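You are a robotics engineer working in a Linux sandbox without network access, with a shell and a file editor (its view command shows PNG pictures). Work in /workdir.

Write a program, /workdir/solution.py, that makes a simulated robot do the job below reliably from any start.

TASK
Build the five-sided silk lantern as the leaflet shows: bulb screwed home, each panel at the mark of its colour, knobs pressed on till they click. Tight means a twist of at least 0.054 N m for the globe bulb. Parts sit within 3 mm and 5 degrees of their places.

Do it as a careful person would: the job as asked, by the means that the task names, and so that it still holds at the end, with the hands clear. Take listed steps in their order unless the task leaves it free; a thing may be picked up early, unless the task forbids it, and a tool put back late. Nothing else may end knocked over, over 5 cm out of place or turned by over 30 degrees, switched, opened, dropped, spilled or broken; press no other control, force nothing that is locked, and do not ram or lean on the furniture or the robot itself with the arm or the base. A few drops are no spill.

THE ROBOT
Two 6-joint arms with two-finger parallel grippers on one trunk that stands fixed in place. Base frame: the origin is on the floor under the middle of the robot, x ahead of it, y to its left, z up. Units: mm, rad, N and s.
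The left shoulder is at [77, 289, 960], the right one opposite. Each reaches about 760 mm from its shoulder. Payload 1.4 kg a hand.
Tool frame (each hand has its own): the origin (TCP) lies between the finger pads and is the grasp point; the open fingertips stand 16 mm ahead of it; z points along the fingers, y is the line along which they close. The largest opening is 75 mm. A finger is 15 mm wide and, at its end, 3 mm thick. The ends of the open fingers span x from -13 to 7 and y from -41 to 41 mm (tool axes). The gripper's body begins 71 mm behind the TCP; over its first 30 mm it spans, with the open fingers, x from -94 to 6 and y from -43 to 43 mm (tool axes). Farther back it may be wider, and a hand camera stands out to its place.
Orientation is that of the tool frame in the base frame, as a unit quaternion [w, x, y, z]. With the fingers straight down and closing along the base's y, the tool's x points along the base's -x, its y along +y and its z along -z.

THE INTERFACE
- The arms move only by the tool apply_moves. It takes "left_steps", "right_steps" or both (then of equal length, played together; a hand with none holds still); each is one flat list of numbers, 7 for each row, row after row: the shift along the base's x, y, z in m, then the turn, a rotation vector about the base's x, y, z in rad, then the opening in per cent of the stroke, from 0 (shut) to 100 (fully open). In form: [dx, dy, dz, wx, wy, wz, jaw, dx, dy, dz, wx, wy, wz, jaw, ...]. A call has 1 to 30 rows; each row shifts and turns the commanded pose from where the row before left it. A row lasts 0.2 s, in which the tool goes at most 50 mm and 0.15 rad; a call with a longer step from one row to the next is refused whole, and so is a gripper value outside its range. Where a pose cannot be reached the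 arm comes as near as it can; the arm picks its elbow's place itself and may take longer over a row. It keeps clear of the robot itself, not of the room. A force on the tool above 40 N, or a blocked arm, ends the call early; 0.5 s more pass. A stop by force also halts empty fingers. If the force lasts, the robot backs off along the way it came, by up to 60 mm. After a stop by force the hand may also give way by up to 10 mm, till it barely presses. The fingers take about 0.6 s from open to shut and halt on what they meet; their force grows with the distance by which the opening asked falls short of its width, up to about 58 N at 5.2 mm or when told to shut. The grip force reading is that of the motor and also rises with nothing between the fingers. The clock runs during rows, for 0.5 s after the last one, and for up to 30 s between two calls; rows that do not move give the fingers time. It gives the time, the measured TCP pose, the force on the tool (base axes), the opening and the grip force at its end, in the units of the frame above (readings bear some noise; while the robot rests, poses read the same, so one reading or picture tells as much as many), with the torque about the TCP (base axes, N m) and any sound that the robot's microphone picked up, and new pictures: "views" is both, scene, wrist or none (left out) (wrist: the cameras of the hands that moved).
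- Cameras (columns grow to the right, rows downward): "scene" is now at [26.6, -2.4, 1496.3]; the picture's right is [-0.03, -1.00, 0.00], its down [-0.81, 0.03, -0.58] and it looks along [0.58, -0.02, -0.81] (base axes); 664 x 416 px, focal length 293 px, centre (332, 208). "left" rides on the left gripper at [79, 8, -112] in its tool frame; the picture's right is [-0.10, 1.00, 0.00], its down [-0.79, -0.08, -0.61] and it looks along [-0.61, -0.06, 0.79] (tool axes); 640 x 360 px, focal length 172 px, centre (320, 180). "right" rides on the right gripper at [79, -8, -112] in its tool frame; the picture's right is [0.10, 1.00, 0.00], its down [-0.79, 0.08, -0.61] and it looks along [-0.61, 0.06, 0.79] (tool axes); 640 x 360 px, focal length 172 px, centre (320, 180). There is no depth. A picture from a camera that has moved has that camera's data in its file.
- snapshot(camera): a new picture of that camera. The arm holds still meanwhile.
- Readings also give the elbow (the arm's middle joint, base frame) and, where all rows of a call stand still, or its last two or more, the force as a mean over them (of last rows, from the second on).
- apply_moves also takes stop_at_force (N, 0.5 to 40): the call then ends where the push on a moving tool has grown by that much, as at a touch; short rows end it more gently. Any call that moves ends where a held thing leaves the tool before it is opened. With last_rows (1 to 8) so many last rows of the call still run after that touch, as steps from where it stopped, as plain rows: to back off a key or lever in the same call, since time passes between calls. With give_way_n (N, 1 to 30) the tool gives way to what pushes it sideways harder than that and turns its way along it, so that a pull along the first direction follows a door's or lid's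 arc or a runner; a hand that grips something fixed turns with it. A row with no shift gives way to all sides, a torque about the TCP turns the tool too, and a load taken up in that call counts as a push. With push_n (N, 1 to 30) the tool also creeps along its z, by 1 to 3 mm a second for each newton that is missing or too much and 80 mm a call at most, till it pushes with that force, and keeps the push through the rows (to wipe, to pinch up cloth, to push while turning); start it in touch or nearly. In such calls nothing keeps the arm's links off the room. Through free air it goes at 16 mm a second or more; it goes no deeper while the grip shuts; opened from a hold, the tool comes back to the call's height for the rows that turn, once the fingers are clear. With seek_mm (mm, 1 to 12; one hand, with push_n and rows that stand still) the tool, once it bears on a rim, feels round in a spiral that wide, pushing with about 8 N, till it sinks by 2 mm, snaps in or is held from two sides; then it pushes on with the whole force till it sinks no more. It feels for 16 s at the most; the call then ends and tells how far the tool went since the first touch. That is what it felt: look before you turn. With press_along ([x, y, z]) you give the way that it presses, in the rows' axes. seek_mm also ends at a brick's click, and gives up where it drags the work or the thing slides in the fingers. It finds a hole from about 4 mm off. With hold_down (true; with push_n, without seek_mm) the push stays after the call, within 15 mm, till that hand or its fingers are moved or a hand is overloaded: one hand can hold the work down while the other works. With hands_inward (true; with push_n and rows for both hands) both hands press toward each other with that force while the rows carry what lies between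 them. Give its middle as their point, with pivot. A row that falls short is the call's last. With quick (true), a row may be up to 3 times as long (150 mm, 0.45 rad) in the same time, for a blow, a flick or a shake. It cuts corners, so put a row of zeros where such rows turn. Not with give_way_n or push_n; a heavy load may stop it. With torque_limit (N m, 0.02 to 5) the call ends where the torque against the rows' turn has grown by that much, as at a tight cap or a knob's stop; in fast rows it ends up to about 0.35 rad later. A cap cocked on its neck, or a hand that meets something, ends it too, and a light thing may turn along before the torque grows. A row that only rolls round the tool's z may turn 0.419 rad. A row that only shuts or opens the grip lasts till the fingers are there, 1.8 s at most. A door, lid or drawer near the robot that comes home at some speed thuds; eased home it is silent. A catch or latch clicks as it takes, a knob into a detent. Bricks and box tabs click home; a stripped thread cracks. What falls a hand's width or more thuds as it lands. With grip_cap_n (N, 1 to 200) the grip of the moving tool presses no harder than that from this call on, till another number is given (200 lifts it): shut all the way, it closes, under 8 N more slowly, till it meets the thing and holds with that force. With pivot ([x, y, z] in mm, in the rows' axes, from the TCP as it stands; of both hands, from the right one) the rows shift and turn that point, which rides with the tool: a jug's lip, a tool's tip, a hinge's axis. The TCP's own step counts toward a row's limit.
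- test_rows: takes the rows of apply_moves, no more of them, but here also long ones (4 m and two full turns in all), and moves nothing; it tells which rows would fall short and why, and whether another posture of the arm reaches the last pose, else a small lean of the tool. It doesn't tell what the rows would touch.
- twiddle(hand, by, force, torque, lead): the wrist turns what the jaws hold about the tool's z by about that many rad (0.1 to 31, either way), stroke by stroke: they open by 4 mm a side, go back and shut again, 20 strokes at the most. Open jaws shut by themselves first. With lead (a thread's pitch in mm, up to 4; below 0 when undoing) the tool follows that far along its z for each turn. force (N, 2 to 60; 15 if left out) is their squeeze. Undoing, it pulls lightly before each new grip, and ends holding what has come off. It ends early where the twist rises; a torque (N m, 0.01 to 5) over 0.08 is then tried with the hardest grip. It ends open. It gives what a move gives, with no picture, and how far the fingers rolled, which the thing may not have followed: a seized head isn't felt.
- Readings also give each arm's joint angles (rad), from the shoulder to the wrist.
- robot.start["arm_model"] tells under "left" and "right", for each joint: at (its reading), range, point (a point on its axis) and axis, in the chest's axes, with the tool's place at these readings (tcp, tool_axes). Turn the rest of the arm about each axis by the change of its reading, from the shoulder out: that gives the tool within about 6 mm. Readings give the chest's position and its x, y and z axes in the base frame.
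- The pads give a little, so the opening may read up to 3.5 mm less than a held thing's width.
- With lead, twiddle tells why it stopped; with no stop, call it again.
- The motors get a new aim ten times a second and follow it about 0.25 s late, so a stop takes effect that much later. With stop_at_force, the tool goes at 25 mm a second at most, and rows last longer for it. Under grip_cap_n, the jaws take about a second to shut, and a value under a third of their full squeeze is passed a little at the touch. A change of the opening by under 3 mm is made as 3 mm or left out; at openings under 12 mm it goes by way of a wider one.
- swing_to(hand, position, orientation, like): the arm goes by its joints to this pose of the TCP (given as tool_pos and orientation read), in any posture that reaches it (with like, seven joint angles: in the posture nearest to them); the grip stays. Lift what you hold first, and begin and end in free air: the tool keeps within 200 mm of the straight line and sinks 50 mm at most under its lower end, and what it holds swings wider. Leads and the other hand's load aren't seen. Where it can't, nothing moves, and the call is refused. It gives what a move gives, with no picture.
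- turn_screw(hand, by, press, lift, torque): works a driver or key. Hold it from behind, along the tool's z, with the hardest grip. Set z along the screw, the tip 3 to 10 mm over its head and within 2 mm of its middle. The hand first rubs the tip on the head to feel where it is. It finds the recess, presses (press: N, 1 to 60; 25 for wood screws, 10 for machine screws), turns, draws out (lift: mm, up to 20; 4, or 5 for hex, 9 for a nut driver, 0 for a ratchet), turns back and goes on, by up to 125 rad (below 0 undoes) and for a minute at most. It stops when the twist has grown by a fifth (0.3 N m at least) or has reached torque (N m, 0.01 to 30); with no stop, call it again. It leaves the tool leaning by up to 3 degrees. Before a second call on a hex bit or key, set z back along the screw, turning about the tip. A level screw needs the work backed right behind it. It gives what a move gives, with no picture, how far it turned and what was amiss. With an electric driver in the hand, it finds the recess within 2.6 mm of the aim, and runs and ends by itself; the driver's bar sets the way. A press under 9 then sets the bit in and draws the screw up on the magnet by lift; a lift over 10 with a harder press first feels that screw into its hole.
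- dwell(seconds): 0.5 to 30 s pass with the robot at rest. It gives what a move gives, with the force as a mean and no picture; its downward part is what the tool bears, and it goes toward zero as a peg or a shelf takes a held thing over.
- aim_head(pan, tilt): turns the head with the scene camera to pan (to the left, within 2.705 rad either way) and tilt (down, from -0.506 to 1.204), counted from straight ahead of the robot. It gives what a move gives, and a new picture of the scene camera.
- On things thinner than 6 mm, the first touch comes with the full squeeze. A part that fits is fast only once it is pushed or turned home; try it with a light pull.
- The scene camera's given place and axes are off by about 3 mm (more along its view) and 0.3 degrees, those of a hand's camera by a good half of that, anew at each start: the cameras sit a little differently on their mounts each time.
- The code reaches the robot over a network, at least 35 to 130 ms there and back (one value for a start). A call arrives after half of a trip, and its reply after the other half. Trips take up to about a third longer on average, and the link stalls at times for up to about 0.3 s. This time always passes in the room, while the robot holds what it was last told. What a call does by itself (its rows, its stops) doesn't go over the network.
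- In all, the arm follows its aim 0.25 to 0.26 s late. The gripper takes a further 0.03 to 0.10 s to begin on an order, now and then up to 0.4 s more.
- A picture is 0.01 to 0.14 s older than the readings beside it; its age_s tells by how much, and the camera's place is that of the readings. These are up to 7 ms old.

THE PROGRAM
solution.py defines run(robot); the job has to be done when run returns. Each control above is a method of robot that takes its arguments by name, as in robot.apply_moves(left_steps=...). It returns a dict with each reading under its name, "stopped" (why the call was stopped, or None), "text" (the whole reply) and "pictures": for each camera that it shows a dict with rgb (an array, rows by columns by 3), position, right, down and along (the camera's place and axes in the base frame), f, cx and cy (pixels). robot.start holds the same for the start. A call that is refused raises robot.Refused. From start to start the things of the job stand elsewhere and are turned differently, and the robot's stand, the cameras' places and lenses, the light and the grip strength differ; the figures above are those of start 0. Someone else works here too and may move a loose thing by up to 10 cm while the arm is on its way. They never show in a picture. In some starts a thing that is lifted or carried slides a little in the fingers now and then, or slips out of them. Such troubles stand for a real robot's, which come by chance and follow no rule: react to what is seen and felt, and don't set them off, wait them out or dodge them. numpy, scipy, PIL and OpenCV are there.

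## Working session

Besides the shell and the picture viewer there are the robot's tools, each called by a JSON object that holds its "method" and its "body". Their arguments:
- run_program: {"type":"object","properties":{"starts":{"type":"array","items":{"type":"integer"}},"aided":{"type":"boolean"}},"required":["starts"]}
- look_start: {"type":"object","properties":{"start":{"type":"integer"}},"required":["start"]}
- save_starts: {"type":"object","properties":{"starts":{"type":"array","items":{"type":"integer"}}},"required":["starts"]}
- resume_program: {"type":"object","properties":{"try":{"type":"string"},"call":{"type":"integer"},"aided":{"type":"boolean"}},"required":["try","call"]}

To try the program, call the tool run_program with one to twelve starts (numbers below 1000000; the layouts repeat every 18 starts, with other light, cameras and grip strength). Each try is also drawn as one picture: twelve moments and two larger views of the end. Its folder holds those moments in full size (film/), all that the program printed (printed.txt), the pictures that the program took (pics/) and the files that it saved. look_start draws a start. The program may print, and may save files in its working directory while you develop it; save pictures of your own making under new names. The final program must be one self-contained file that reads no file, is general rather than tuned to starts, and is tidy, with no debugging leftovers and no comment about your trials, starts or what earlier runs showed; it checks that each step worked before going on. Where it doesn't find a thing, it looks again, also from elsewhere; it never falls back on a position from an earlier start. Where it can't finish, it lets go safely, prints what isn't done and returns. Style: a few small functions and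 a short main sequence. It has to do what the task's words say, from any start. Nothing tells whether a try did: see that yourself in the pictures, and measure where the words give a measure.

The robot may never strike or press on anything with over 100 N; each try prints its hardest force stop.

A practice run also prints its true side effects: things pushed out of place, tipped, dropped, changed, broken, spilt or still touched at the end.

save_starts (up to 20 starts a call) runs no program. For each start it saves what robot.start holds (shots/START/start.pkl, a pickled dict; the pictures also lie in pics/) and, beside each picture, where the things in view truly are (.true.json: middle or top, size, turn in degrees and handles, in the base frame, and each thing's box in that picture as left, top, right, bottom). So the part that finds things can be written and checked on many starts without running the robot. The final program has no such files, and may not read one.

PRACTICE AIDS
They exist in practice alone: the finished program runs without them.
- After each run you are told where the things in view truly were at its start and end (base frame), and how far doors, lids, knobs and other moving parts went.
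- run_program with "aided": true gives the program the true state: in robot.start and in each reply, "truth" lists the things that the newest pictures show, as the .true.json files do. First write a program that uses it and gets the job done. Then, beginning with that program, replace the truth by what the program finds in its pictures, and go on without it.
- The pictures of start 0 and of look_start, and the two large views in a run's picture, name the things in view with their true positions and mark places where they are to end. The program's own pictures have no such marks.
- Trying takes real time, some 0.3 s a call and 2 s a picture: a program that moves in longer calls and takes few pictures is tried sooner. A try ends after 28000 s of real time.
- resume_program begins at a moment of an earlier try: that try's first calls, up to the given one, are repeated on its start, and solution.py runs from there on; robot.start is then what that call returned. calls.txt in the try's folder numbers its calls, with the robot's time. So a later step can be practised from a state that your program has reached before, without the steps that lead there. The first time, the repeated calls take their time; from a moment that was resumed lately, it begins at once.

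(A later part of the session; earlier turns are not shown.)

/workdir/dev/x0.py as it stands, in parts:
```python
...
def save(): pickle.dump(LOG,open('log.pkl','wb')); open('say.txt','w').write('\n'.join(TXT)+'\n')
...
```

View /workdir/runs/061_start303/film.png

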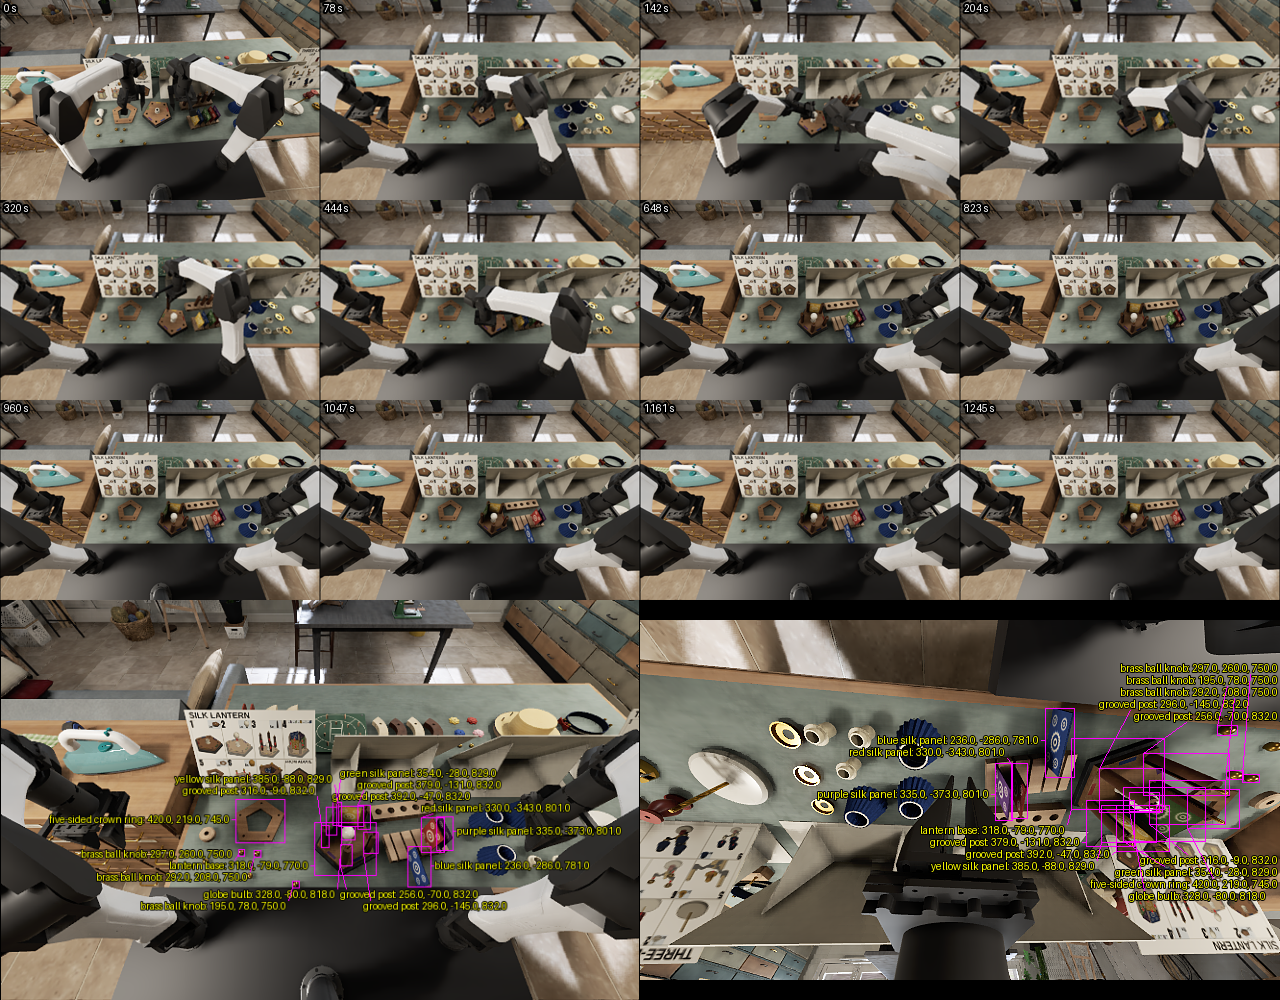

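```bash
cd /workdir; sed -n 320,356p runs/061_start303/calls.txt | tr '\n' ';'; python - <<'E'
from PIL import Image,ImageDraw
d='runs/061_start303/pics/'
n=['336_right','339_right','352_right','354_right','356_right','360_right','375_right','391_scene']
out=Image.new('RGB',(1280,4*360))
for i,k in enumerate(n):
    im=Image.open(d+k+'.png').convert('RGB')
    if 'scene' in k: im=im.crop((330,190,490,300)).resize((523,360),Image.LANCZOS)
    ImageDraw.Draw(im).text((4,4),k,fill='yellow'); out.paste(im,(i%2*640,i//2*360))
out.save('tmp/chk/a.png')
E
```

```text
320 575.3 s apply_moves;321 576.3 s apply_moves;322 577.3 s apply_moves;323 577.3 s snapshot;324 580.2 s apply_moves;325 581.2 s apply_moves;326 582.1 s apply_moves;327 583.1 s apply_moves;328 584.1 s apply_moves;329 585.8 s apply_moves;330 588.4 s apply_moves;331 589.9 s apply_moves;332 590.6 s swing_to;333 591.4 s swing_to;334 593.2 s apply_moves;335 594.9 s apply_moves;336 596.9 s apply_moves;337 596.9 s snapshot;338 598.8 s apply_moves;339 599.8 s apply_moves;340 599.8 s snapshot;341 602.0 s apply_moves;342 602.9 s apply_moves;343 603.9 s apply_moves;344 604.0 s snapshot;345 606.8 s apply_moves;346 607.8 s apply_moves;347 608.8 s apply_moves;348 610.5 s apply_moves;349 612.3 s apply_moves;350 614.3 s apply_moves;351 616.3 s apply_moves;352 617.3 s aim_head;353 626.9 s apply_moves;354 626.9 s snapshot;355 628.9 s apply_moves;356 629.8 s apply_moves;
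```

View /workdir/tmp/chk/a.png

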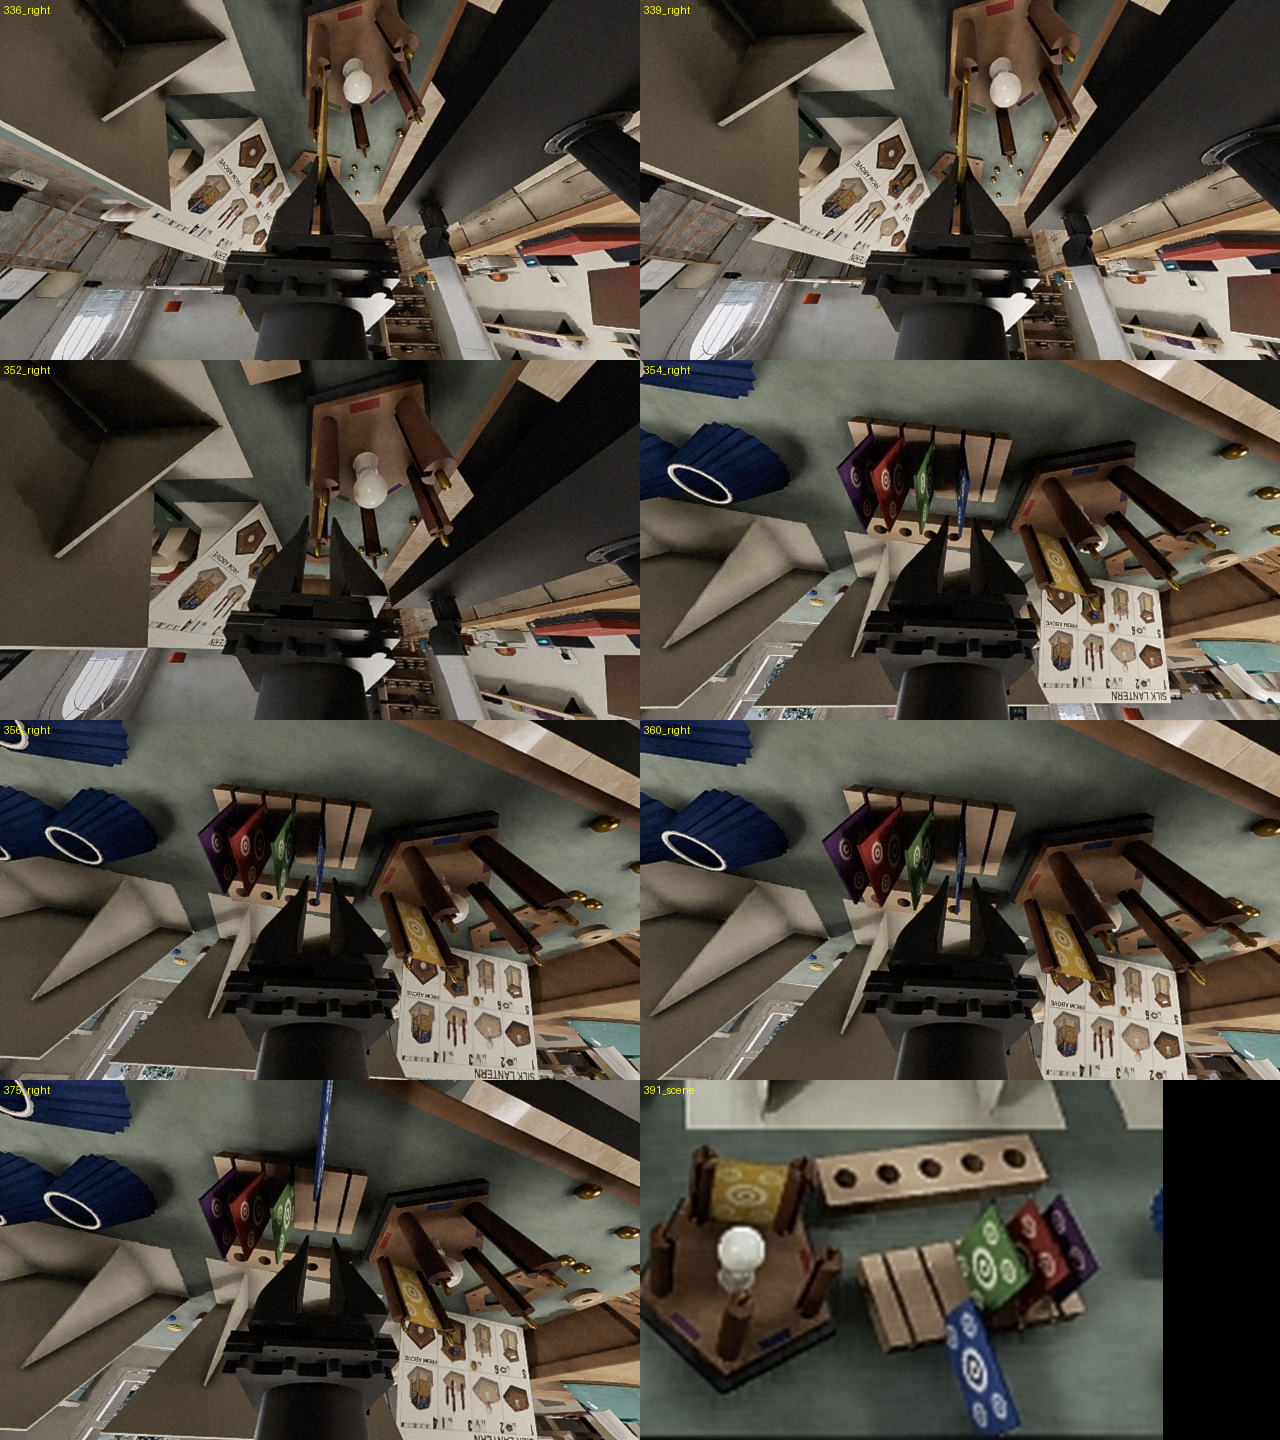

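```bash
cd /workdir; cat src/p3_parts.py src/p5_room.py
```

```text
# ---------------------------------------------------------------- the parts (origins on their undersides)

TABLE, DECK, SOCKET_TOP, HOLE_RADIUS = 740.0, 34.2, 60.0, 72.2
POST_HEIGHT, PIN_LENGTH, TENON_LENGTH = 111.7, 18.2, 14.0
PANEL_HEIGHT, RING_HEIGHT, GLOBE_HEIGHT, KNOB_HEIGHT = 110.0, 10.0, 44.5, 10.2
BULB_CAUGHT, BULB_HOME = 51.5, 46.0
KEY = np.array([[-5.4, -6.3, 0], [1.0, -6.3, 0], [8.35, 0, 0], [1.0, 6.3, 0], [-5.4, 6.3, 0]])


def corner(k):
    return turn(2, k * FIFTH) @ shift(HOLE_RADIUS, 0, DECK)


def side(k):
    """Frame in the middle between posts k and k + 1, with x along the side."""
    return turn(2, (k + 0.5) * FIFTH) @ shift(HOLE_RADIUS * math.cos(FIFTH / 2), 0, DECK) @ turn(2, math.pi / 2)


def base_shape():
    shape = Shape().face(polygon(5, 95.06, DECK), "wood")
    for k in range(5):
        shape.face([*polygon(5, 95.06, 16.3)[[k - 1, k]], DECK * UP + polygon(5, 95.06)[k]], "pine", sides=[0])
        shape.face(place(side(k), rectangle((-16, 16), (-16.6, -7.2))), "wood", cut_out=True, sides=(1, 2, 3))
        shape.face(place(corner(k), KEY), "wood", cut_out=True)
    shape.body(np.r_[polygon(5, 95.06), polygon(5, 95.06, DECK)]).body(np.r_[polygon(5, 106), polygon(5, 106, 16)])
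    return shape.turned((DECK, 18.5), (SOCKET_TOP + 1, 16))


def post_shape():
    tip = POST_HEIGHT + PIN_LENGTH - 2.9
    shape = Shape().cone((0, 11.3), (POST_HEIGHT, 11.3), "walnut", 4).rim(0, 11.3, "walnut", 56)
    shape.cone((POST_HEIGHT, 2.9), (tip, 2.9), "brass", 2).rim(POST_HEIGHT, 2.9, "brass", 16).ball(tip, 2.9, "brass")
    for groove, lip in itertools.product((-126, 126), (-1, 1)):
        strip = [[11.3, 0, 0], [11.3, lip, 0], [11.3, lip, POST_HEIGHT], [11.3, 0, POST_HEIGHT]]
        shape.face(place(turn(2, rad(groove + 12.8 * lip)), strip[::lip]), "walnut", 8, sides=[3])
    return shape.turned((-TENON_LENGTH, 6), (0, 6))


def post_top_shape():
    """The top of a post, in which its grooves make two notches; it may glare, so its colour tells nothing."""
    rim, notch = polygon(20, 11.3, POST_HEIGHT), rectangle((11, 5), (-2.5, 2.5), POST_HEIGHT)
    outline = np.r_[rim[:7], place(turn(2, rad(126)), notch), rim[8:13], place(turn(2, rad(-126)), notch), rim[14:]]
    return Shape().face(outline, "any", 1.2).turned((POST_HEIGHT + 0.5, 3.4), (POST_HEIGHT + PIN_LENGTH, 3.4))


def ring_shape():
    shape = Shape()
    for hole in polygon(5, HOLE_RADIUS, RING_HEIGHT):
        shape.face(polygon(8, 3.9) + hole, "wood", cut_out=True)
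    shape.plain = True
    for k in range(5):
        shape.prism(np.r_[polygon(5, 93.0)[[k - 1, k]], polygon(5, 50.2)[[k, k - 1]]], RING_HEIGHT, "pine")
    return shape


def bulb_shape(material):
    shape = Shape(plain=True).ball(GLOBE_HEIGHT, 20.5, material).cone((12.9, 9.8), (35, 17.8), material, 2.5)
    return shape.rim(12.9, 9.8, material).turned((1.3, 6.65), (12.9, 6.65))


def panel_rack_shape():
    shape = Shape().prism(rectangle((-46, 46), (-95.7, 95.7)), 23, "pine")
    for y, end in itertools.product(range(-72, 73, 36), spins(2)):
        shape.face(place(end, rectangle((36, 46), (y - 3, y + 3), 23)), "pine", cut_out=True, sides=(0, 2))
        mouth = [[46, y - 3, 6], [46, y + 3, 6], [46, y + 3, 23], [46, y - 3, 23]]
        shape.face(place(end, mouth), "pine", cut_out=True, sides=(0, 1, 3))
    return shape


def gripper_shape(opening):
    """The fingers and the body of a hand, in the tool frame."""
    shape = Shape().body(box_corners((-96, 10), (-50, 50), (-200, -68)))
    for sign in (-1, 1):
        sections = [box_corners((back, 7), sign * (opening / 2 + np.array(faces)), [z])
                    for z, back, faces in ((17, -9, (1, 3)), (-10, -26, (2, 9)), (-70, -94, (6, 26)))]
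        shape.body(np.vstack(sections[:2])).body(np.vstack(sections[1:]))
    return shape


def trunk_shape():
    shape = Shape().body(box_corners((-300, 160), (-430, 430), (600, 860)))
    for y in (-300, 300):
        shape.body(np.r_[polygon(12, 58, 800), polygon(12, 58, 1015)] + [60, y, 0])
    return shape


def finger_edges():
    """The outline of the open fingers as the hand's camera sees them."""
    edge = np.array([[-37.5, 37.5, -30.6], [-8.55, 37.5, 11.4], [6, 41.35, 12.4], [6, 43.95, -6.6], [6, 55.9, -36.6]])
    return Shape().face(edge[::-1], "black", 2, sides=(0, 1, 3)).face(edge * [1, -1, 1], "black", 2, sides=(0, 2, 3))


def furniture_shape():
    """What stands round the work place, from the front left corner of the table's green top."""
    shape = Shape()
    for xs, ys, height in (((135, 700), (17, 600), 122), ((290, 700), (60, 600), 270),
                           ((360, 700), (-495, -1500), 270), ((0, 360), (-960, -1500), 110)):
        shape.body(box_corners(xs, ys, (0, height)))
    return shape


BASE, POST, POST_TOP, RING, BULB = base_shape(), post_shape(), post_top_shape(), ring_shape(), bulb_shape("glass")
BARE_BULB = bulb_shape("any").cone((1.3, 6.65), (12, 6.65), "any", 2).rim(1.3, 6.65, "any")
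HOLDER = Shape(plain=True).prism(polygon(20, 25.5), 15, "gold", 9)
KNOB = Shape(plain=True).ball(KNOB_HEIGHT, 9.7, "polish").cone((0, 7.8), (4, 8.3), "polish", 1.5).rim(0, 7.8, "polish")
PANELS = {colour: Shape(plain=True).prism(rectangle((-37, 37), (-2, 2)), PANEL_HEIGHT, colour, 4)
          for colour in (*COLOURS, "silk")}
LEAFLET = Shape().face([[0, 0, 0], [0, -425, 0], [155, -425, 260], [155, 0, 260]], "white", 6)
LEAFLET_STAND = Shape().body([[x, y, z] for y in (5, -430) for x, z in ((-5, 0), (145, 265), (300, 0), (300, 265))])
TABLE_TOP = Shape().face(rectangle((0, 330), (-700, 0)), "wood", 6, cut_out=True, sides=(2, 3))
TABLE_TOP.face(rectangle((327, 400), (-640, -502)), "white", 2, sides=(2, 3))
POST_RACK = Shape().prism(rectangle((-27.5, 27.5), (-115, 115)), 30, "pine")
PANEL_RACK, TRUNK = panel_rack_shape(), trunk_shape()
LANTERN = Shape().body(np.r_[polygon(5, 112), polygon(5, 100, DECK + POST_HEIGHT + RING_HEIGHT + 2 * KNOB_HEIGHT)])
POST_BORES = [shift(0, 45 * k, 18) @ turn(2, math.pi) for k in range(2, -3, -1)]
LEANING_POSTS = np.array([shift(z=tilt / 3) @ along(axis) for tilt, count in ((0, 1), (13, 6), (26, 12))
                          for axis in polygon(count, math.tan(rad(tilt)), 1)])
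PANEL_SLOTS = [shift(0, 36 * k, 6) for k in range(2, -3, -1)]
LYING_BULB = shift(z=5.5) @ turn(1, rad(70.5))
LYING_KNOB = shift(z=9.7) @ turn(1, rad(81)) @ shift(z=-KNOB_HEIGHT)

# How a sort of part is handled:
#   grasps, turns             tool poses in its frame, and the turns that leave it the same
#   opening, width, squeeze   the opening before the grip, the opening in it, and the cap on its force
#   lift, entry, tip          how far it is lifted, at what height over its seat it starts to go in, and with what tip
#   slip, side_slip           how far off in the fingers the hand's own camera and the other hand's may find it, where
#                             they can tell (mm and degrees in the tool's axes)
Kind = namedtuple("Kind", "grasps turns opening width squeeze lift entry tip slip side_slip",
                  defaults=(200, 0, 0, 0.0, None, None))
BASES = Kind(hand_poses((0, 0, 55), range(0, 360, 12), range(0, 31, 10)), spins(1), opening=56, width=31.5)
BULBS = Kind(np.array([hand_pose(GLOBE_HEIGHT * UP, 0, rad(lean)) @ turn(2, rad(roll)) @ shift(z=-6)
                       for roll in range(-24, 25, 12) for lean in range(-100, 101, 10) if abs(roll * lean) <= 1500]),
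             spins(24), opening=54, width=38.8, squeeze=25, lift=50, entry=8.5,
             slip=(2, 1, 1.5, 4, 2.5, 4), side_slip=(2, 1, 2, 1, 12, 1))
POSTS = Kind(hand_poses((0, 0, 100), range(0, 360, 6), range(0, 41, 10)),
             spins(1), opening=36, width=21.6, lift=50, entry=TENON_LENGTH, tip=-TENON_LENGTH,
             slip=(2.5, 0.6, 0.2, 0.3, 4, 1), side_slip=(4, 0.5, 4, 0.3, 4, 1))
SILKS = Kind(np.concatenate([hand_poses((x, 0, z), [0], range(-10, 51, 10)) for x in (0, -10, 10) for z in (92, 82)]),
             spins(2), opening=20, width=3.0, lift=100, entry=POST_HEIGHT, side_slip=(5, 0.4, 5, 0.2, 4, 0.3))
RINGS = Kind(np.array([side(0) @ shift(z=-DECK + 2 + 6 * abs(pose[2, 0])) @ pose @ shift(z=-16)
                       for pose in hand_poses((0, 0, 0), (0, 180), range(-20, 31, 10))]),
             spins(5), opening=54, width=33.6, lift=40, entry=PIN_LENGTH, slip=(2.5, 1.5, 2.5, 2, 6, 1.5))
KNOBS = Kind(hand_poses((0, 0, KNOB_HEIGHT), [0], range(-130, 131, 10)) @ shift(z=-10.7),
             spins(24), opening=34, width=17.5, lift=40, entry=PIN_LENGTH - RING_HEIGHT,
             slip=(1.5, 0.6, 0.2, 0.2, 0.2, 0.1))


# ---------------------------------------------------------------- the room, and ways through it

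# Balls that cover an arm: the link that carries each, its centre there and its radius.
ARM_BALLS = np.array([[2, 10, 0, 20, 55], [2, 120, 0, 60, 40], [2, 185, 0, 60, 40],
                      [3, 0, 0, 0, 42], [4, 48, 0, 0, 38], [4, -20, 0, 0, 34],
                      [6, -44, 0, -135, 38], [6, 35, 0, -122, 26], [6, 84, 0, -120, 28],
                      *[[6, x, y, -92, 24] for x in (-74, -44, -14) for y in (-28, 28)]])
# Sections of a finger: height in the tool frame, thickness, and where its back edge is.
FINGER = ((14.5, 3, -6), (8, 4.5, -9), (0, 6, -14), (-10, 8.5, -21), (-20, 12, -32), (-32, 17, -45), (-48, 23, -62))
# The robot keeps these wider balls off its trunk.
GUARD_BALLS = np.array([[3, 0, 0, 0, 50], [4, -15, 0, 0, 34], [6, 83, 0, -118, 30],
                        *[[6, x, sign * y, z, r] for sign in (-1, 1)
                          for x, y, z, r in ((-11, 39, -49, 34), (-70, 31, -65, 42), (0, 22, 14, 18))]])

# How far a thing may be from where it is thought to be: mm and degrees, along and about its own level axes.
FIRM = (0.7, 0.7, 0.05, 0.02, 0.02, 0.4)
LOOSE = (4, 4, 0.1, 0.05, 0.05, 2)
FAR_OFF = (10, 10, 0.1, 0.05, 0.05, 0.1)
DRAGGED = (4, 4, 2, 2.5, 2.5, 12)
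SEATED = (0.7, 0.7, 1.0, 1.2, 1.2, 0.5)
ASKEW = (2, 2, 4, 4, 4, 2)
ANY_SLIP = (5, 0.4, 5, 0.2, 4, 0.3)


class Thing:
    """Something in the room. It may stand on another thing; a part also has a kind, and is seated once built in."""

    def __init__(self, name, shape, pose, play=LOOSE, kind=None, on=None):
        self.name, self.shape, self.pose, self.play, self.kind, self.on = name, shape, pose, play, kind, on
        self.rack, self.seated, self.tumbled = on, False, kind is BULBS
        self.unfound = self.origin = self.whereabouts

    @property
    def whereabouts(self):
        return self.pose, self.play, self.on

    @whereabouts.setter
    def whereabouts(self, values):
        self.pose, self.play, self.on = values

    @property
    def root(self):
        return self.on.root if self.on else self

    def doubt(self, play=None):
        return spread(play or self.play, upright(self.pose[:3, 3], heading(self.pose[:3, 1]) - math.pi / 2))


def arm_balls(opening, load=()):
    """Balls that cover an arm with its fingers, and the points of a load in the tool frame."""
    fingers = [[6, x, sign * (opening + thick) / 2, z, thick / 2]
               for z, thick, back in FINGER for x in np.linspace(back, 6 - thick / 2, 3) for sign in (-1, 1)]
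    return np.array([*ARM_BALLS, *fingers, *[[6, *point, 2] for point in load]])


def carried(arm, postures, balls, offsets):
    """Centres and radii of an arm's balls in these postures."""
    frames = np.stack(links(arm.side, postures + offsets[:6]), -3)[..., balls[:, 0].astype(int), :3, :]
    return np.einsum("...ij,...j", frames, np.c_[balls[:, 1:4], np.ones(len(balls))]) + offsets[6:], balls[:, 4]


def bulk(arm):
    """The room that an arm takes up, and needs for going down."""
    centres, radii = carried(arm, arm.q, arm_balls(arm.opening), arm.offsets)
    points = np.vstack([centres + (radii[:, None] + 28) * way for way in unit(box_corners(*[(-1, 0, 1)] * 3))])
    return Thing("arm", Shape().body(np.r_[points, points - 140 * UP]), np.eye(4))


class Room:
    """The two arms, of which one works while the other is parked or looks on, the loose things and the furniture."""

    def __init__(self, robot):
        self.robot, self.things, self.furniture, self.blanks = robot, [], [], []
        self.left, self.right = self.arms = Arm(robot, "left"), Arm(robot, "right")
        self.left.other, self.right.other = self.right, self.left
        self.parked, self.watched, self.doubt = set(), None, np.zeros((24, 24))
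        self.setbacks, self.random = 0, np.random.default_rng(0)
        self.table = self.marks = self.placed = None
        self.base = self.ring = self.bulb = self.holder = self.panels = self.posts = self.knobs = None

    def add(self, *details, **more):
        self.things.append(Thing(*details, **more))
        return self.things[-1]

    def family(self, thing):
        return [thing] + [rider for other in self.things if other.on is thing for rider in self.family(other)]

    def whole(self, thing, members=None):
        return Group(*[(member.shape, inv(thing.pose) @ member.pose) for member in members or self.family(thing)])

    def move(self, thing, pose):
        change = pose @ inv(thing.pose)
        for member in self.family(thing):
            member.pose = change @ member.pose

    def solids(self, *but, grow=0.7):
        """What may block a camera's view: the things and the hands."""
        hands = [gripper_shape(arm.opening + 1).solids(arm.pose, grow + 0.3) for arm in self.arms]
        return sum([thing.shape.solids(thing.pose, grow) for thing in self.things if thing not in but] + hands, [])

    def see(self, arm, thing, play=None):
        """Find a thing near its place in the hand's picture; a Kalman filter shares the surprise with the arms."""
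        if play or thing is not self.watched:
            self.watched, self.doubt = thing, block_diag(self.doubt[:18, :18], thing.doubt(play))
        self.doubt += block_diag(np.diag(np.r_[self.left.drift, self.right.drift]), 0.04 * thing.doubt())
        self.left.drift[:] = self.right.drift[:] = 0
        shows = np.hstack([-each.sway(thing.pose[:3, 3]) * (each is arm) for each in self.arms] + [np.eye(6)])
        firm = [member for member in self.family(thing) if member is thing or member.play[3] < 2.5]
        total, before = shows @ self.doubt @ shows.T, arm.pose
        fit = locate(arm.look(), self.solids(*firm), self.whole(thing, firm), thing.pose, total)
        if fit.good:
            gain = self.doubt @ shows.T @ np.linalg.inv(total)
            for each, change in zip(self.arms, np.split(gain[:18] @ twist_to(thing.pose, fit.pose), 2)):
                each.correct(change)
            self.doubt -= gain @ (total - fit.covariance) @ gain.T
            self.move(thing, arm.pose @ inv(before) @ fit.pose)
        return fit

    def see_held(self, arm, looker, slip):
        """Follow the held part's pose in the fingers; a jump is believed only if it suits the picture better."""
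        part = arm.held
        scene, doubt = (looker.look(), self.solids(part)), spread(slip, arm.pose, part.pose)
        if part.kind is BULBS:
            twists = np.linspace(0, 1.5, 50)[:, None] * self.random.multivariate_normal(np.zeros(6), doubt, 50)
            guesses = [nudged(part.pose, twist) for twist in twists]
            fits = [Fit(*scene, BARE_BULB, part.pose, doubt, guess, (3, 2, 1.5, 1.5)) for guess in guesses]
        else:
            fits = [Fit(*scene, part.shape, part.pose, doubt / 12, reaches=(2.5, 2, 1.5)),
                    locate(*scene, part.shape, part.pose, doubt, tries=3)]
        fit = max(fits, key=lambda fit: fit.share - 0.04 * min(np.linalg.norm(twist_to(fit.pose, part.pose)), 3))
        found = fit.share > 0.35 and fit.count > 10
        if found:
            part.pose, arm.hold = fit.pose, inv(arm.pose) @ fit.pose
            arm.hold_doubt = np.linalg.inv(fit.information + np.linalg.inv(spread(ANY_SLIP, arm.pose, part.pose)))
        return found

    def clearance(self, arm, postures, opening, load=(), but=(), also=()):
        """For each posture, the gap between the arm and all else; the fingertips may come down to the table."""
        centres, radii = carried(arm, postures, arm_balls(opening, load), arm.offsets)
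        gaps = centres[..., 2] - TABLE + np.where(radii < 4, 12, 0)
        for thing in (*self.things, *self.furniture, *also):
            if thing not in but and thing is not arm.held:
                gaps = np.minimum(gaps, thing.shape.distance(thing.pose, centres))
        guards, widths = carried(arm, postures, GUARD_BALLS, np.zeros(9))
        return np.minimum((gaps - radii).min(-1), (TRUNK.distance(np.eye(4), guards) - widths).min(-1))

    def cost(self, arm, tools, opening, care=4.0, **obstacles):
        """How awkward tool poses are: leaning, near a joint's limit or near things; infinite where impossible.

        A little chance after a setback keeps the next try from being just the same."""
        postures, lean = arm.posture(tools), 1 + tools[..., 2, 2]
        cost = lean + (1.7 * lean) ** 6 + (0.06 / np.maximum(leeway(postures) - 0.05, 1e-6)) ** 2
        fair = cost < 6
        if fair.any():
            cost[fair] += (care / np.maximum(self.clearance(arm, postures[fair], opening, **obstacles), 1e-6)) ** 2
        return np.where(fair & (cost < 12), cost + 0.15 * self.setbacks * self.random.random(cost.shape), np.inf)

    def waypoints(self, arm, ends):
        """Batches of postures to pass through: first above and behind both ends, then scattered ever wider."""
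        clear = [inverse(arm.side, raised(pose, rise) @ shift(z=-back)) for pose in forward(arm.side, ends)
                 for rise in (0, 60, 130, 200) for back in (0, 80)]
        clear += [end - [0, rise, 0, 0, 0, 0] for end in ends for rise in (0.15, 0.3, 0.5)]
        yield np.array([[swing, *q[1:]] for q in clear for swing in ends[:, 0]])
        for scatter in (0.12, 0.25, 0.4, 0.6):
            between = ends[0] + self.random.uniform(-0.1, 1.1, (100, 1)) * (ends[1] - ends[0])
            yield between + self.random.normal(0, scatter, (100, 6))

    def route(self, arm, goal, margin):
        """Postures that lead to the goal posture past everything, from a roadmap that is checked as needed."""
        load = place(arm.hold, arm.held.shape.filling()) if arm.held else ()
        opening = max(arm.opening, 0 if arm.held else arm.jaw)
        also = [bulk(arm.other)]
        nodes = ends = np.array([arm.q, goal])
        at_ends, blocked = self.clearance(arm, ends, opening, load, also=also) - 1.5, set()

        def free(postures):
            allowed = (at_ends + 2.5 * margin * np.abs(postures[:, None] - ends).max(-1)).min(1)
            return self.clearance(arm, postures, opening, load, also=also) > np.minimum(allowed, margin)

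        for fresh in self.waypoints(arm, ends) if leeway(goal) > 0 and at_ends[1] > -1.5 else ():
            nodes = np.r_[nodes, fresh[(leeway(fresh) > 0.05) & free(fresh)]]
            lengths = np.linalg.norm((nodes[:, None] - nodes) * [1, 1, 1, 0.5, 0.5, 0.25], axis=2) + 0.15
            for _ in range(80):
                tolls = 0.1 * np.bincount([node for edge in blocked for node in edge], minlength=len(nodes))
                for a, b in blocked:
                    lengths[a, b] = lengths[b, a] = np.inf
                before, path = dijkstra(lengths + tolls, indices=1, return_predecessors=True)[1], [0]
                while path[-1] != 1 and before[path[-1]] >= 0:
                    path.append(before[path[-1]])
                if path[-1] != 1:
                    break
                bad = [(a, b) for a, b in zip(path, path[1:])
                       if not free(np.linspace(nodes[a], nodes[b], int(lengths[a, b] / 0.025))).all()]
                if not bad:
                    return nodes[path[1:]]
                blocked.update(bad)
        return None

    def go(self, arm, pose, jaw=None):
        """Take the tool to a pose in free air, with the other arm out of the way."""
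        self.park(arm.other)
        self.travel(arm, pose, jaw)

    def park(self, arm):
        if arm.name not in self.parked:
            self.travel(arm, hand_pose((225, 470 * arm.side, 990), 0))
            self.parked.add(arm.name)

    def travel(self, arm, pose, jaw=None):
        arm.jaw, arm.way_out, goal = arm.jaw if jaw is None else jaw, None, arm.posture(pose)
        arm.anchor()
        for margin in (16.0, 8.0):
            path = self.route(arm, goal, margin)
            if path is not None:
                self.parked.discard(arm.name)
                return arm.follow([q for q in path for _ in range(2)][:-1])
        raise Setback("no way for the %s arm" % arm.name)
```

```bash
cd /workdir; cat src/p6_survey.py src/p7_plan.py
```

```text
# ---------------------------------------------------------------- finding the parts

AWAY = upright((5000, 0, TABLE))
# How clearly each thing has to show to count as found, and the factor on that for "beyond doubt".
CLEAR = {"base": 0.25, "ring": 0.35, "panel rack": 0.05, "post rack": 0.12, "post": 0.2, "bulb": 0.25, "holder": 0.12,
         "knob": 0.27}
WARY = 1.5
Find = namedtuple("Find", "clarity pose")


def stock(room):
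    """Enter all the things of the job, as yet far away."""
    room.base = room.add("base", BASE, AWAY, FIRM, BASES)
    room.ring = room.add("ring", RING, AWAY, kind=RINGS)
    rack = room.add("panel rack", PANEL_RACK, AWAY)
    room.panels = [room.add("panel", PANELS["silk"], AWAY @ slot, (0.5, 1, 0.3, 3, 0.2, 1), SILKS, rack)
                   for slot in PANEL_SLOTS]
    rack = room.add("post rack", POST_RACK, AWAY)
    room.posts = [room.add("post", POST, AWAY @ bore, (1, 1, 0.3, 2, 2, 1), POSTS, rack) for bore in POST_BORES]
    room.bulb = room.add("bulb", BULB, AWAY @ LYING_BULB, (5, 5, 0.2, 0.1, 0.5, 8), BULBS)
    room.holder = room.add("holder", HOLDER, AWAY)
    room.knobs = [room.add("knob", KNOB, AWAY, (4, 4, 0.1, 0.05, 0.05, 6), KNOBS) for _ in range(5)]


def missing(room):
    return [thing for thing in room.things if thing.on is None and thing.pose[0, 3] > 2000]


def head_picture(room, pan=0.0, tilt=1.0):
    for arm in room.arms:
        room.park(arm)
    return Picture(room.robot.aim_head(pan=pan, tilt=tilt)["pictures"]["scene"])


def best_fit(picture, shape, poses, others=(), blanks=(), play=(5, 5, 0.1, 0.05, 0.05, 4)):
    """The best pose near any of these, and how clearly the shape shows there.

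    Places where it would be mostly hidden count for less, and so do those that have drawn a blank."""
    found = [Find(0.0, AWAY)]
    for pose in poses:
        fit = locate(picture, others, shape, pose, spread(play), 0.7, 2)
        outline = shape.outline(fit.pose, picture.eye, others)
        clarity = fit.share * scores(picture, outline, fit.pose[:3, 3], np.zeros((1, 6)), (1.5, 2.5))[0]
        clarity *= min(2 * len(outline[0]) / len(shape.outline(fit.pose, picture.eye)[0]), 1)
        found.append(Find(clarity * 0.7 ** sum(near(fit.pose, blank, 12, 360) for blank in blanks), fit.pose))
    return max(found, key=lambda find: find.clarity)


def find_table(room, picture):
    """Find the leaflet, and from it the table's corner and the furniture."""
    cells = [upright((x, y, TABLE), rad(yaw)) for x in range(350, 900, 100) for y in range(50, 750, 100)
             for yaw in range(-18, 19, 6)]
    leaflet = best_fit(picture, LEAFLET, scan(picture, LEAFLET, cells, 10)[:4]).pose
    doubt = spread((12, 15, 0.1, 0.05, 0.05, 2))
    room.table = locate(picture, TRUNK.solids(np.eye(4), 5), TABLE_TOP, leaflet @ shift(-342, 25), doubt).pose
    room.furniture += [Thing("leaflet", LEAFLET_STAND, leaflet), Thing("furniture", furniture_shape(), room.table)]


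def table_gaps(room, points, but=(), overhang=0.0):
    """How far points on the table are from its edges and from other things."""
    x, y, _ = np.moveaxis(place(inv(room.table), points), -1, 0)
    gaps = [thing.shape.distance(thing.pose, points + 8 * UP)
            for thing in room.things + room.furniture if thing not in but]
    return np.min([*gaps, x + 22 + overhang, 18 - y], 0)


def spot(room, thing, picture):
    """Search the free and open part of the work place for a thing."""
    def allowed(cell, shifts):
        points = place(cell, middle) + shifts
        return (table_gaps(room, points * [1, 1, 0] + TABLE * UP, family) > 12) & ~hidden(points, picture.eye, known)

    rest, middle = shift(*-thing.pose[:2, 3]) @ thing.pose, np.mean(thing.shape.corners, 0)
    yaws = range(0, 360, 12) if rest[2, 2] < 0.9 else [0] if thing.shape in (KNOB, HOLDER) else range(-35, 36, 7)
    family = room.family(thing)
    known = room.solids(*family, *[other for other in room.things if other.root in missing(room)], grow=5)
    shape, others = room.whole(thing), room.solids(*family) + TRUNK.solids(np.eye(4))
    cells = [upright(place(room.table, (x, y, -TABLE)), rad(yaw)) @ rest
             for x in range(30, 400, 100) for y in range(-30, -1000, -100) for yaw in yaws]
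    poses = scan(picture, shape, cells, 4 if np.ptp(thing.shape.corners) < 100 else 8, allowed)
    middles = np.array([place(pose, middle) for pose in poses])
    varied = [pose for k, pose in enumerate(poses) if (np.linalg.norm(middles[:k] - middles[k], axis=1) < 30).sum() < 3]
    return best_fit(picture, shape, varied[:6], others, room.blanks)


def believe(room, thing, find, caution=1.0):
    """Take a find for the thing's place if it is clear enough."""
    clear = find.clarity > caution * CLEAR[thing.name]
    if clear and not near(find.pose, thing.pose, 10, 4):
        room.move(thing, find.pose)
    return clear


def colour_votes(room, arm, thing, patch):
    """How much the open part of a patch of points on a thing looks like each of the five colours."""
    picture, points = arm.look(), place(thing.pose, patch)
    pixels = picture.pixels(points[~hidden(points, picture.eye, room.solids(thing, grow=1.5))])
    return np.array([picture.likeness(LAYER[colour], pixels).sum() for colour in COLOURS]) / max(len(pixels), 10)


def matched(votes):
    """A different colour for each of five patches."""
    merits = {order: np.sqrt(votes)[range(5), order].sum() for order in itertools.permutations(range(5))}
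    second, best = sorted(merits, key=merits.get)[-2:]
    if merits[best] < merits[second] + 0.25:
        raise Setback("the colours are not clear")
    return [COLOURS[k] for k in best]


def survey(room):
    """Find the furniture and the loose things; the base and the racks have to be known before the hands go near."""
    picture = head_picture(room)
    if not room.things:
        find_table(room, picture)
        stock(room)
    for thing in missing(room):
        if not believe(room, thing, spot(room, thing, picture)) and thing.name in ("base", "panel rack", "post rack"):
            search(room, thing)


# ---------------------------------------------------------------- choosing an arm and a grasp

# Where a hand halts on its way to a grasp or a seat (mm), and the cost of setting a part down on the way.
STAND_OFF, CLOSE, HOVER = 55.0, 38.0, 28.0
DETOUR = 2.5
Move = namedtuple("Move", "cost arm grasp start end")


def in_lantern(pose):
    return pose[2, 3] > TABLE + DECK - 3


def in_hand(room, part):
    return any(arm.held is part for arm in room.arms)


def lift_from(pose, kind):
    """How far a part has to rise to come clear of where it stands."""
    return kind.entry + 8 if in_lantern(pose) else kind.lift


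def holding_costs(room, arm, part, poses, grasps):
    """How awkward it is to take or leave a part, for each of its poses and each grasp; the trunk should not hide it."""
    kind, tools, lift = part.kind, poses[:, None] @ grasps, lift_from(poses[0], part.kind)
    eyes = place(tools @ shift(z=-CLOSE), arm.mount[:3, 3])
    costs = 3.0 * hidden(eyes.reshape(-1, 3), poses[0, :3, 3], TRUNK.solids(np.eye(4))).reshape(tools.shape[:2])
    yielding = [panel for panel in room.panels if kind is SILKS and not panel.seated]
    for stage, opening, most in ((raised(tools, lift), kind.width, np.inf), (tools, kind.opening, np.inf),
                                 (tools, kind.width, np.inf), (tools @ shift(z=-STAND_OFF), kind.opening, np.inf),
                                 (raised(tools, lift + 20), kind.width, 3.0)):
        fair = np.isfinite(costs)
        costs[fair] += np.minimum(room.cost(arm, stage[fair], opening, but=[part, *yielding]), most) / 4
    return costs


def best_move(room, part, start, ends):
    """The least awkward way to take a part to one of the ends in one grasp, or in the one that it is held in."""
    moves, kind, holders = [], part.kind, [arm for arm in room.arms if arm.held is part and start is part.pose]
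    ends = (np.reshape(ends, (-1, 1, 4, 4)) @ kind.turns).reshape(-1, 4, 4)
    for arm in holders or [arm for arm in room.arms if arm.held in (None, part)]:
        grasps = inv(arm.hold)[None] if holders else kind.grasps
        picks = np.zeros((1, 1)) if holders else holding_costs(room, arm, part, start @ kind.turns, grasps)
        puts = holding_costs(room, arm, part, ends, grasps)
        costs = picks.min(0) + puts.min(0)
        k = costs.argmin()
        turned = start @ kind.turns[picks[:, k].argmin()]
        moves.append(Move(costs[k], arm, grasps[k], turned, ends[puts[:, k].argmin()]))
    return min(moves, key=lambda move: move.cost)


def vacant(room, host, seats):
    seated = [thing for thing in room.things if thing.seated]
    return [at for at in seats if not any(near(thing.pose, host.pose @ at, 6, 360) for thing in seated)]


def bore(room, post):
    return post.rack.pose @ POST_BORES[room.posts.index(post)]


def can_swivel(part):
    return part.kind is POSTS and part.on is part.rack and not part.tumbled


def stops(room, part, toppled=False):
    """Poses in which a part can be left to be taken anew: a panel between other posts, a post in its bore in the rack,
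    anything else on open table between the arms."""
    if part.kind is SILKS:
        return [room.base.pose @ at for at in vacant(room, room.base, [side(k) for k in range(5)])]
    if part.kind is POSTS:
        return part.pose @ turn(2, np.radians([-90, -60, 60, 90])) if can_swivel(part) else bore(room, part) @ spins(12)
    points, chosen = box_corners(range(230, 580, 20), range(-160, 500, 20), [TABLE]), []
    gaps = table_gaps(room, points, [part]) - np.ptp(part.shape.corners) / 2
    costs = np.hypot(points[:, 0], np.abs(points[:, 1]) + 300) - 4 * np.minimum(gaps, 45)
    for k in costs.argsort():
        if gaps[k] > 10 and all(np.linalg.norm(points[k] - other) > 90 for other in chosen):
            chosen.append(points[k])
    rest = AWAY @ LYING_KNOB if toppled else part.unfound[0]
    rest = shift(*-place(rest, np.mean(part.shape.corners, 0))[:2]) @ rest
    return [upright((*point[:2], 0), rad(yaw)) @ rest
            for point in chosen[:4] for yaw in range(0, 360, 60 if rest[2, 2] < 0.9 else 360)]


def next_move(room, part, seats):
    """The move to a seat if one grasp will do, else the move to a stop on the way.

    A knob that has toppled, or may have on its pin, is stood on the table first, and a grasp that has failed time and
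    again is given up."""
    toppled = part.kind is KNOBS and part.pose[2, 2] < 0.5
    to_table = toppled or part.kind is KNOBS and part.on is not None and room.setbacks > 1
    seats = stops(room, part) if to_table else seats
    direct = best_move(room, part, part.pose, seats)
    ways = [(direct.cost + 10 * (in_hand(room, part) and room.setbacks % 2 == 0), direct)]
    for stop in stops(room, part, toppled) if ways[0][0] > DETOUR + 1 else []:
        first = best_move(room, part, part.pose, stop)
        ways.append((DETOUR + first.cost + best_move(room, part, stop, seats).cost, first))
    cost, move = min(ways, key=lambda way: way[0])
    if cost == np.inf:
        raise Setback("no grasp takes the %s to its place" % part.name, None if move.arm.held else part)
    return move, move is direct and not to_table


def imagine(room, gone, added):
    """The room without some things and with some others, to plan in."""
    then = copy.copy(room)
    then.things = [thing for thing in room.things if thing not in gone] + added
    return then


def crowded(room, pose):
    """The knobs that the finished lantern, in this pose, would keep the hands from."""
    then = imagine(room, room.things, [Thing("lantern", LANTERN, pose)])
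    return [knob for knob in room.knobs if near(knob.pose, pose, 260, 360) and all(
        holding_costs(then, arm, knob, knob.pose @ KNOBS.turns, KNOBS.grasps).min() > 0.7 for arm in room.arms)]


def mark(room, panel):
    return side(room.marks.index(panel.name.split()[0]))


def panel_costs(room, pose):
    """How awkward it would be to set each panel, with the base in this pose and the posts in it."""
    then = imagine(room, room.posts, [Thing("post", POST, pose @ corner(k)) for k in range(5)])
    return [best_move(then, panel, panel.pose, pose @ mark(room, panel)).cost for panel in room.panels]


def slides(room, facing):
    """Costs and ends of the free slides that leave the base at this angle to the right shoulder, best first.

    The right arm should reach all the base's sides, and the left all its corners."""
    here, shares = room.base.pose[:3, 3], np.linspace(0.2, 1, 9)
    edge = np.vstack([np.linspace(*polygon(5, 106)[[k - 1, k]], 9) for k in range(5)])
    points = box_corners(range(280, 560, 8), range(-220, 120, 8), [TABLE])
    points = np.r_[[here], points[table_gaps(room, points, [room.base]) > 65]]
    right, left = (np.linalg.norm(points[:, :2] - shoulder(sign)[:2], axis=1) for sign in (-1, 1))
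    costs = np.maximum(right - 345, 0) + 0.7 * np.maximum(left - 510, 0) + 0.1 * np.linalg.norm(points - here, axis=1)
    for point, cost in zip(points[costs.argsort()], np.sort(costs)):
        swing = wrapped(heading(shoulder(-1) - point) + facing - heading(room.base.pose[:3, 0]))
        if abs(swing) < rad(105):
            poses = np.array([nudged(room.base.pose, share * np.r_[point - here, 0, 0, swing]) for share in shares])
            gaps = table_gaps(room, place(poses, edge), [room.base], overhang=20).min(1)
            if np.all(gaps > 12 * shares):
                yield cost / 50 + abs(swing), poses[-1]


def work_place(room):
    """Where the base is best slid to. An arm cannot lean towards a side that lies square to it, so none may."""
    def awkwardness(option):
        cost, pose = option
        panels = [panel_costs(room, pose @ turn(2, rad(off))) for off in (-3, 0, 3)]
        return cost + np.minimum(panels, 12).sum() / 2 + len(crowded(room, pose))

    options = [(6.0, room.base.pose)]
    for k, angle in itertools.product(range(5), (-25.5, -20, 20, 25.5)):
        options += itertools.islice(slides(room, k * FIFTH + rad(angle)), 1)
    return min(options, key=awkwardness)[1]
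```

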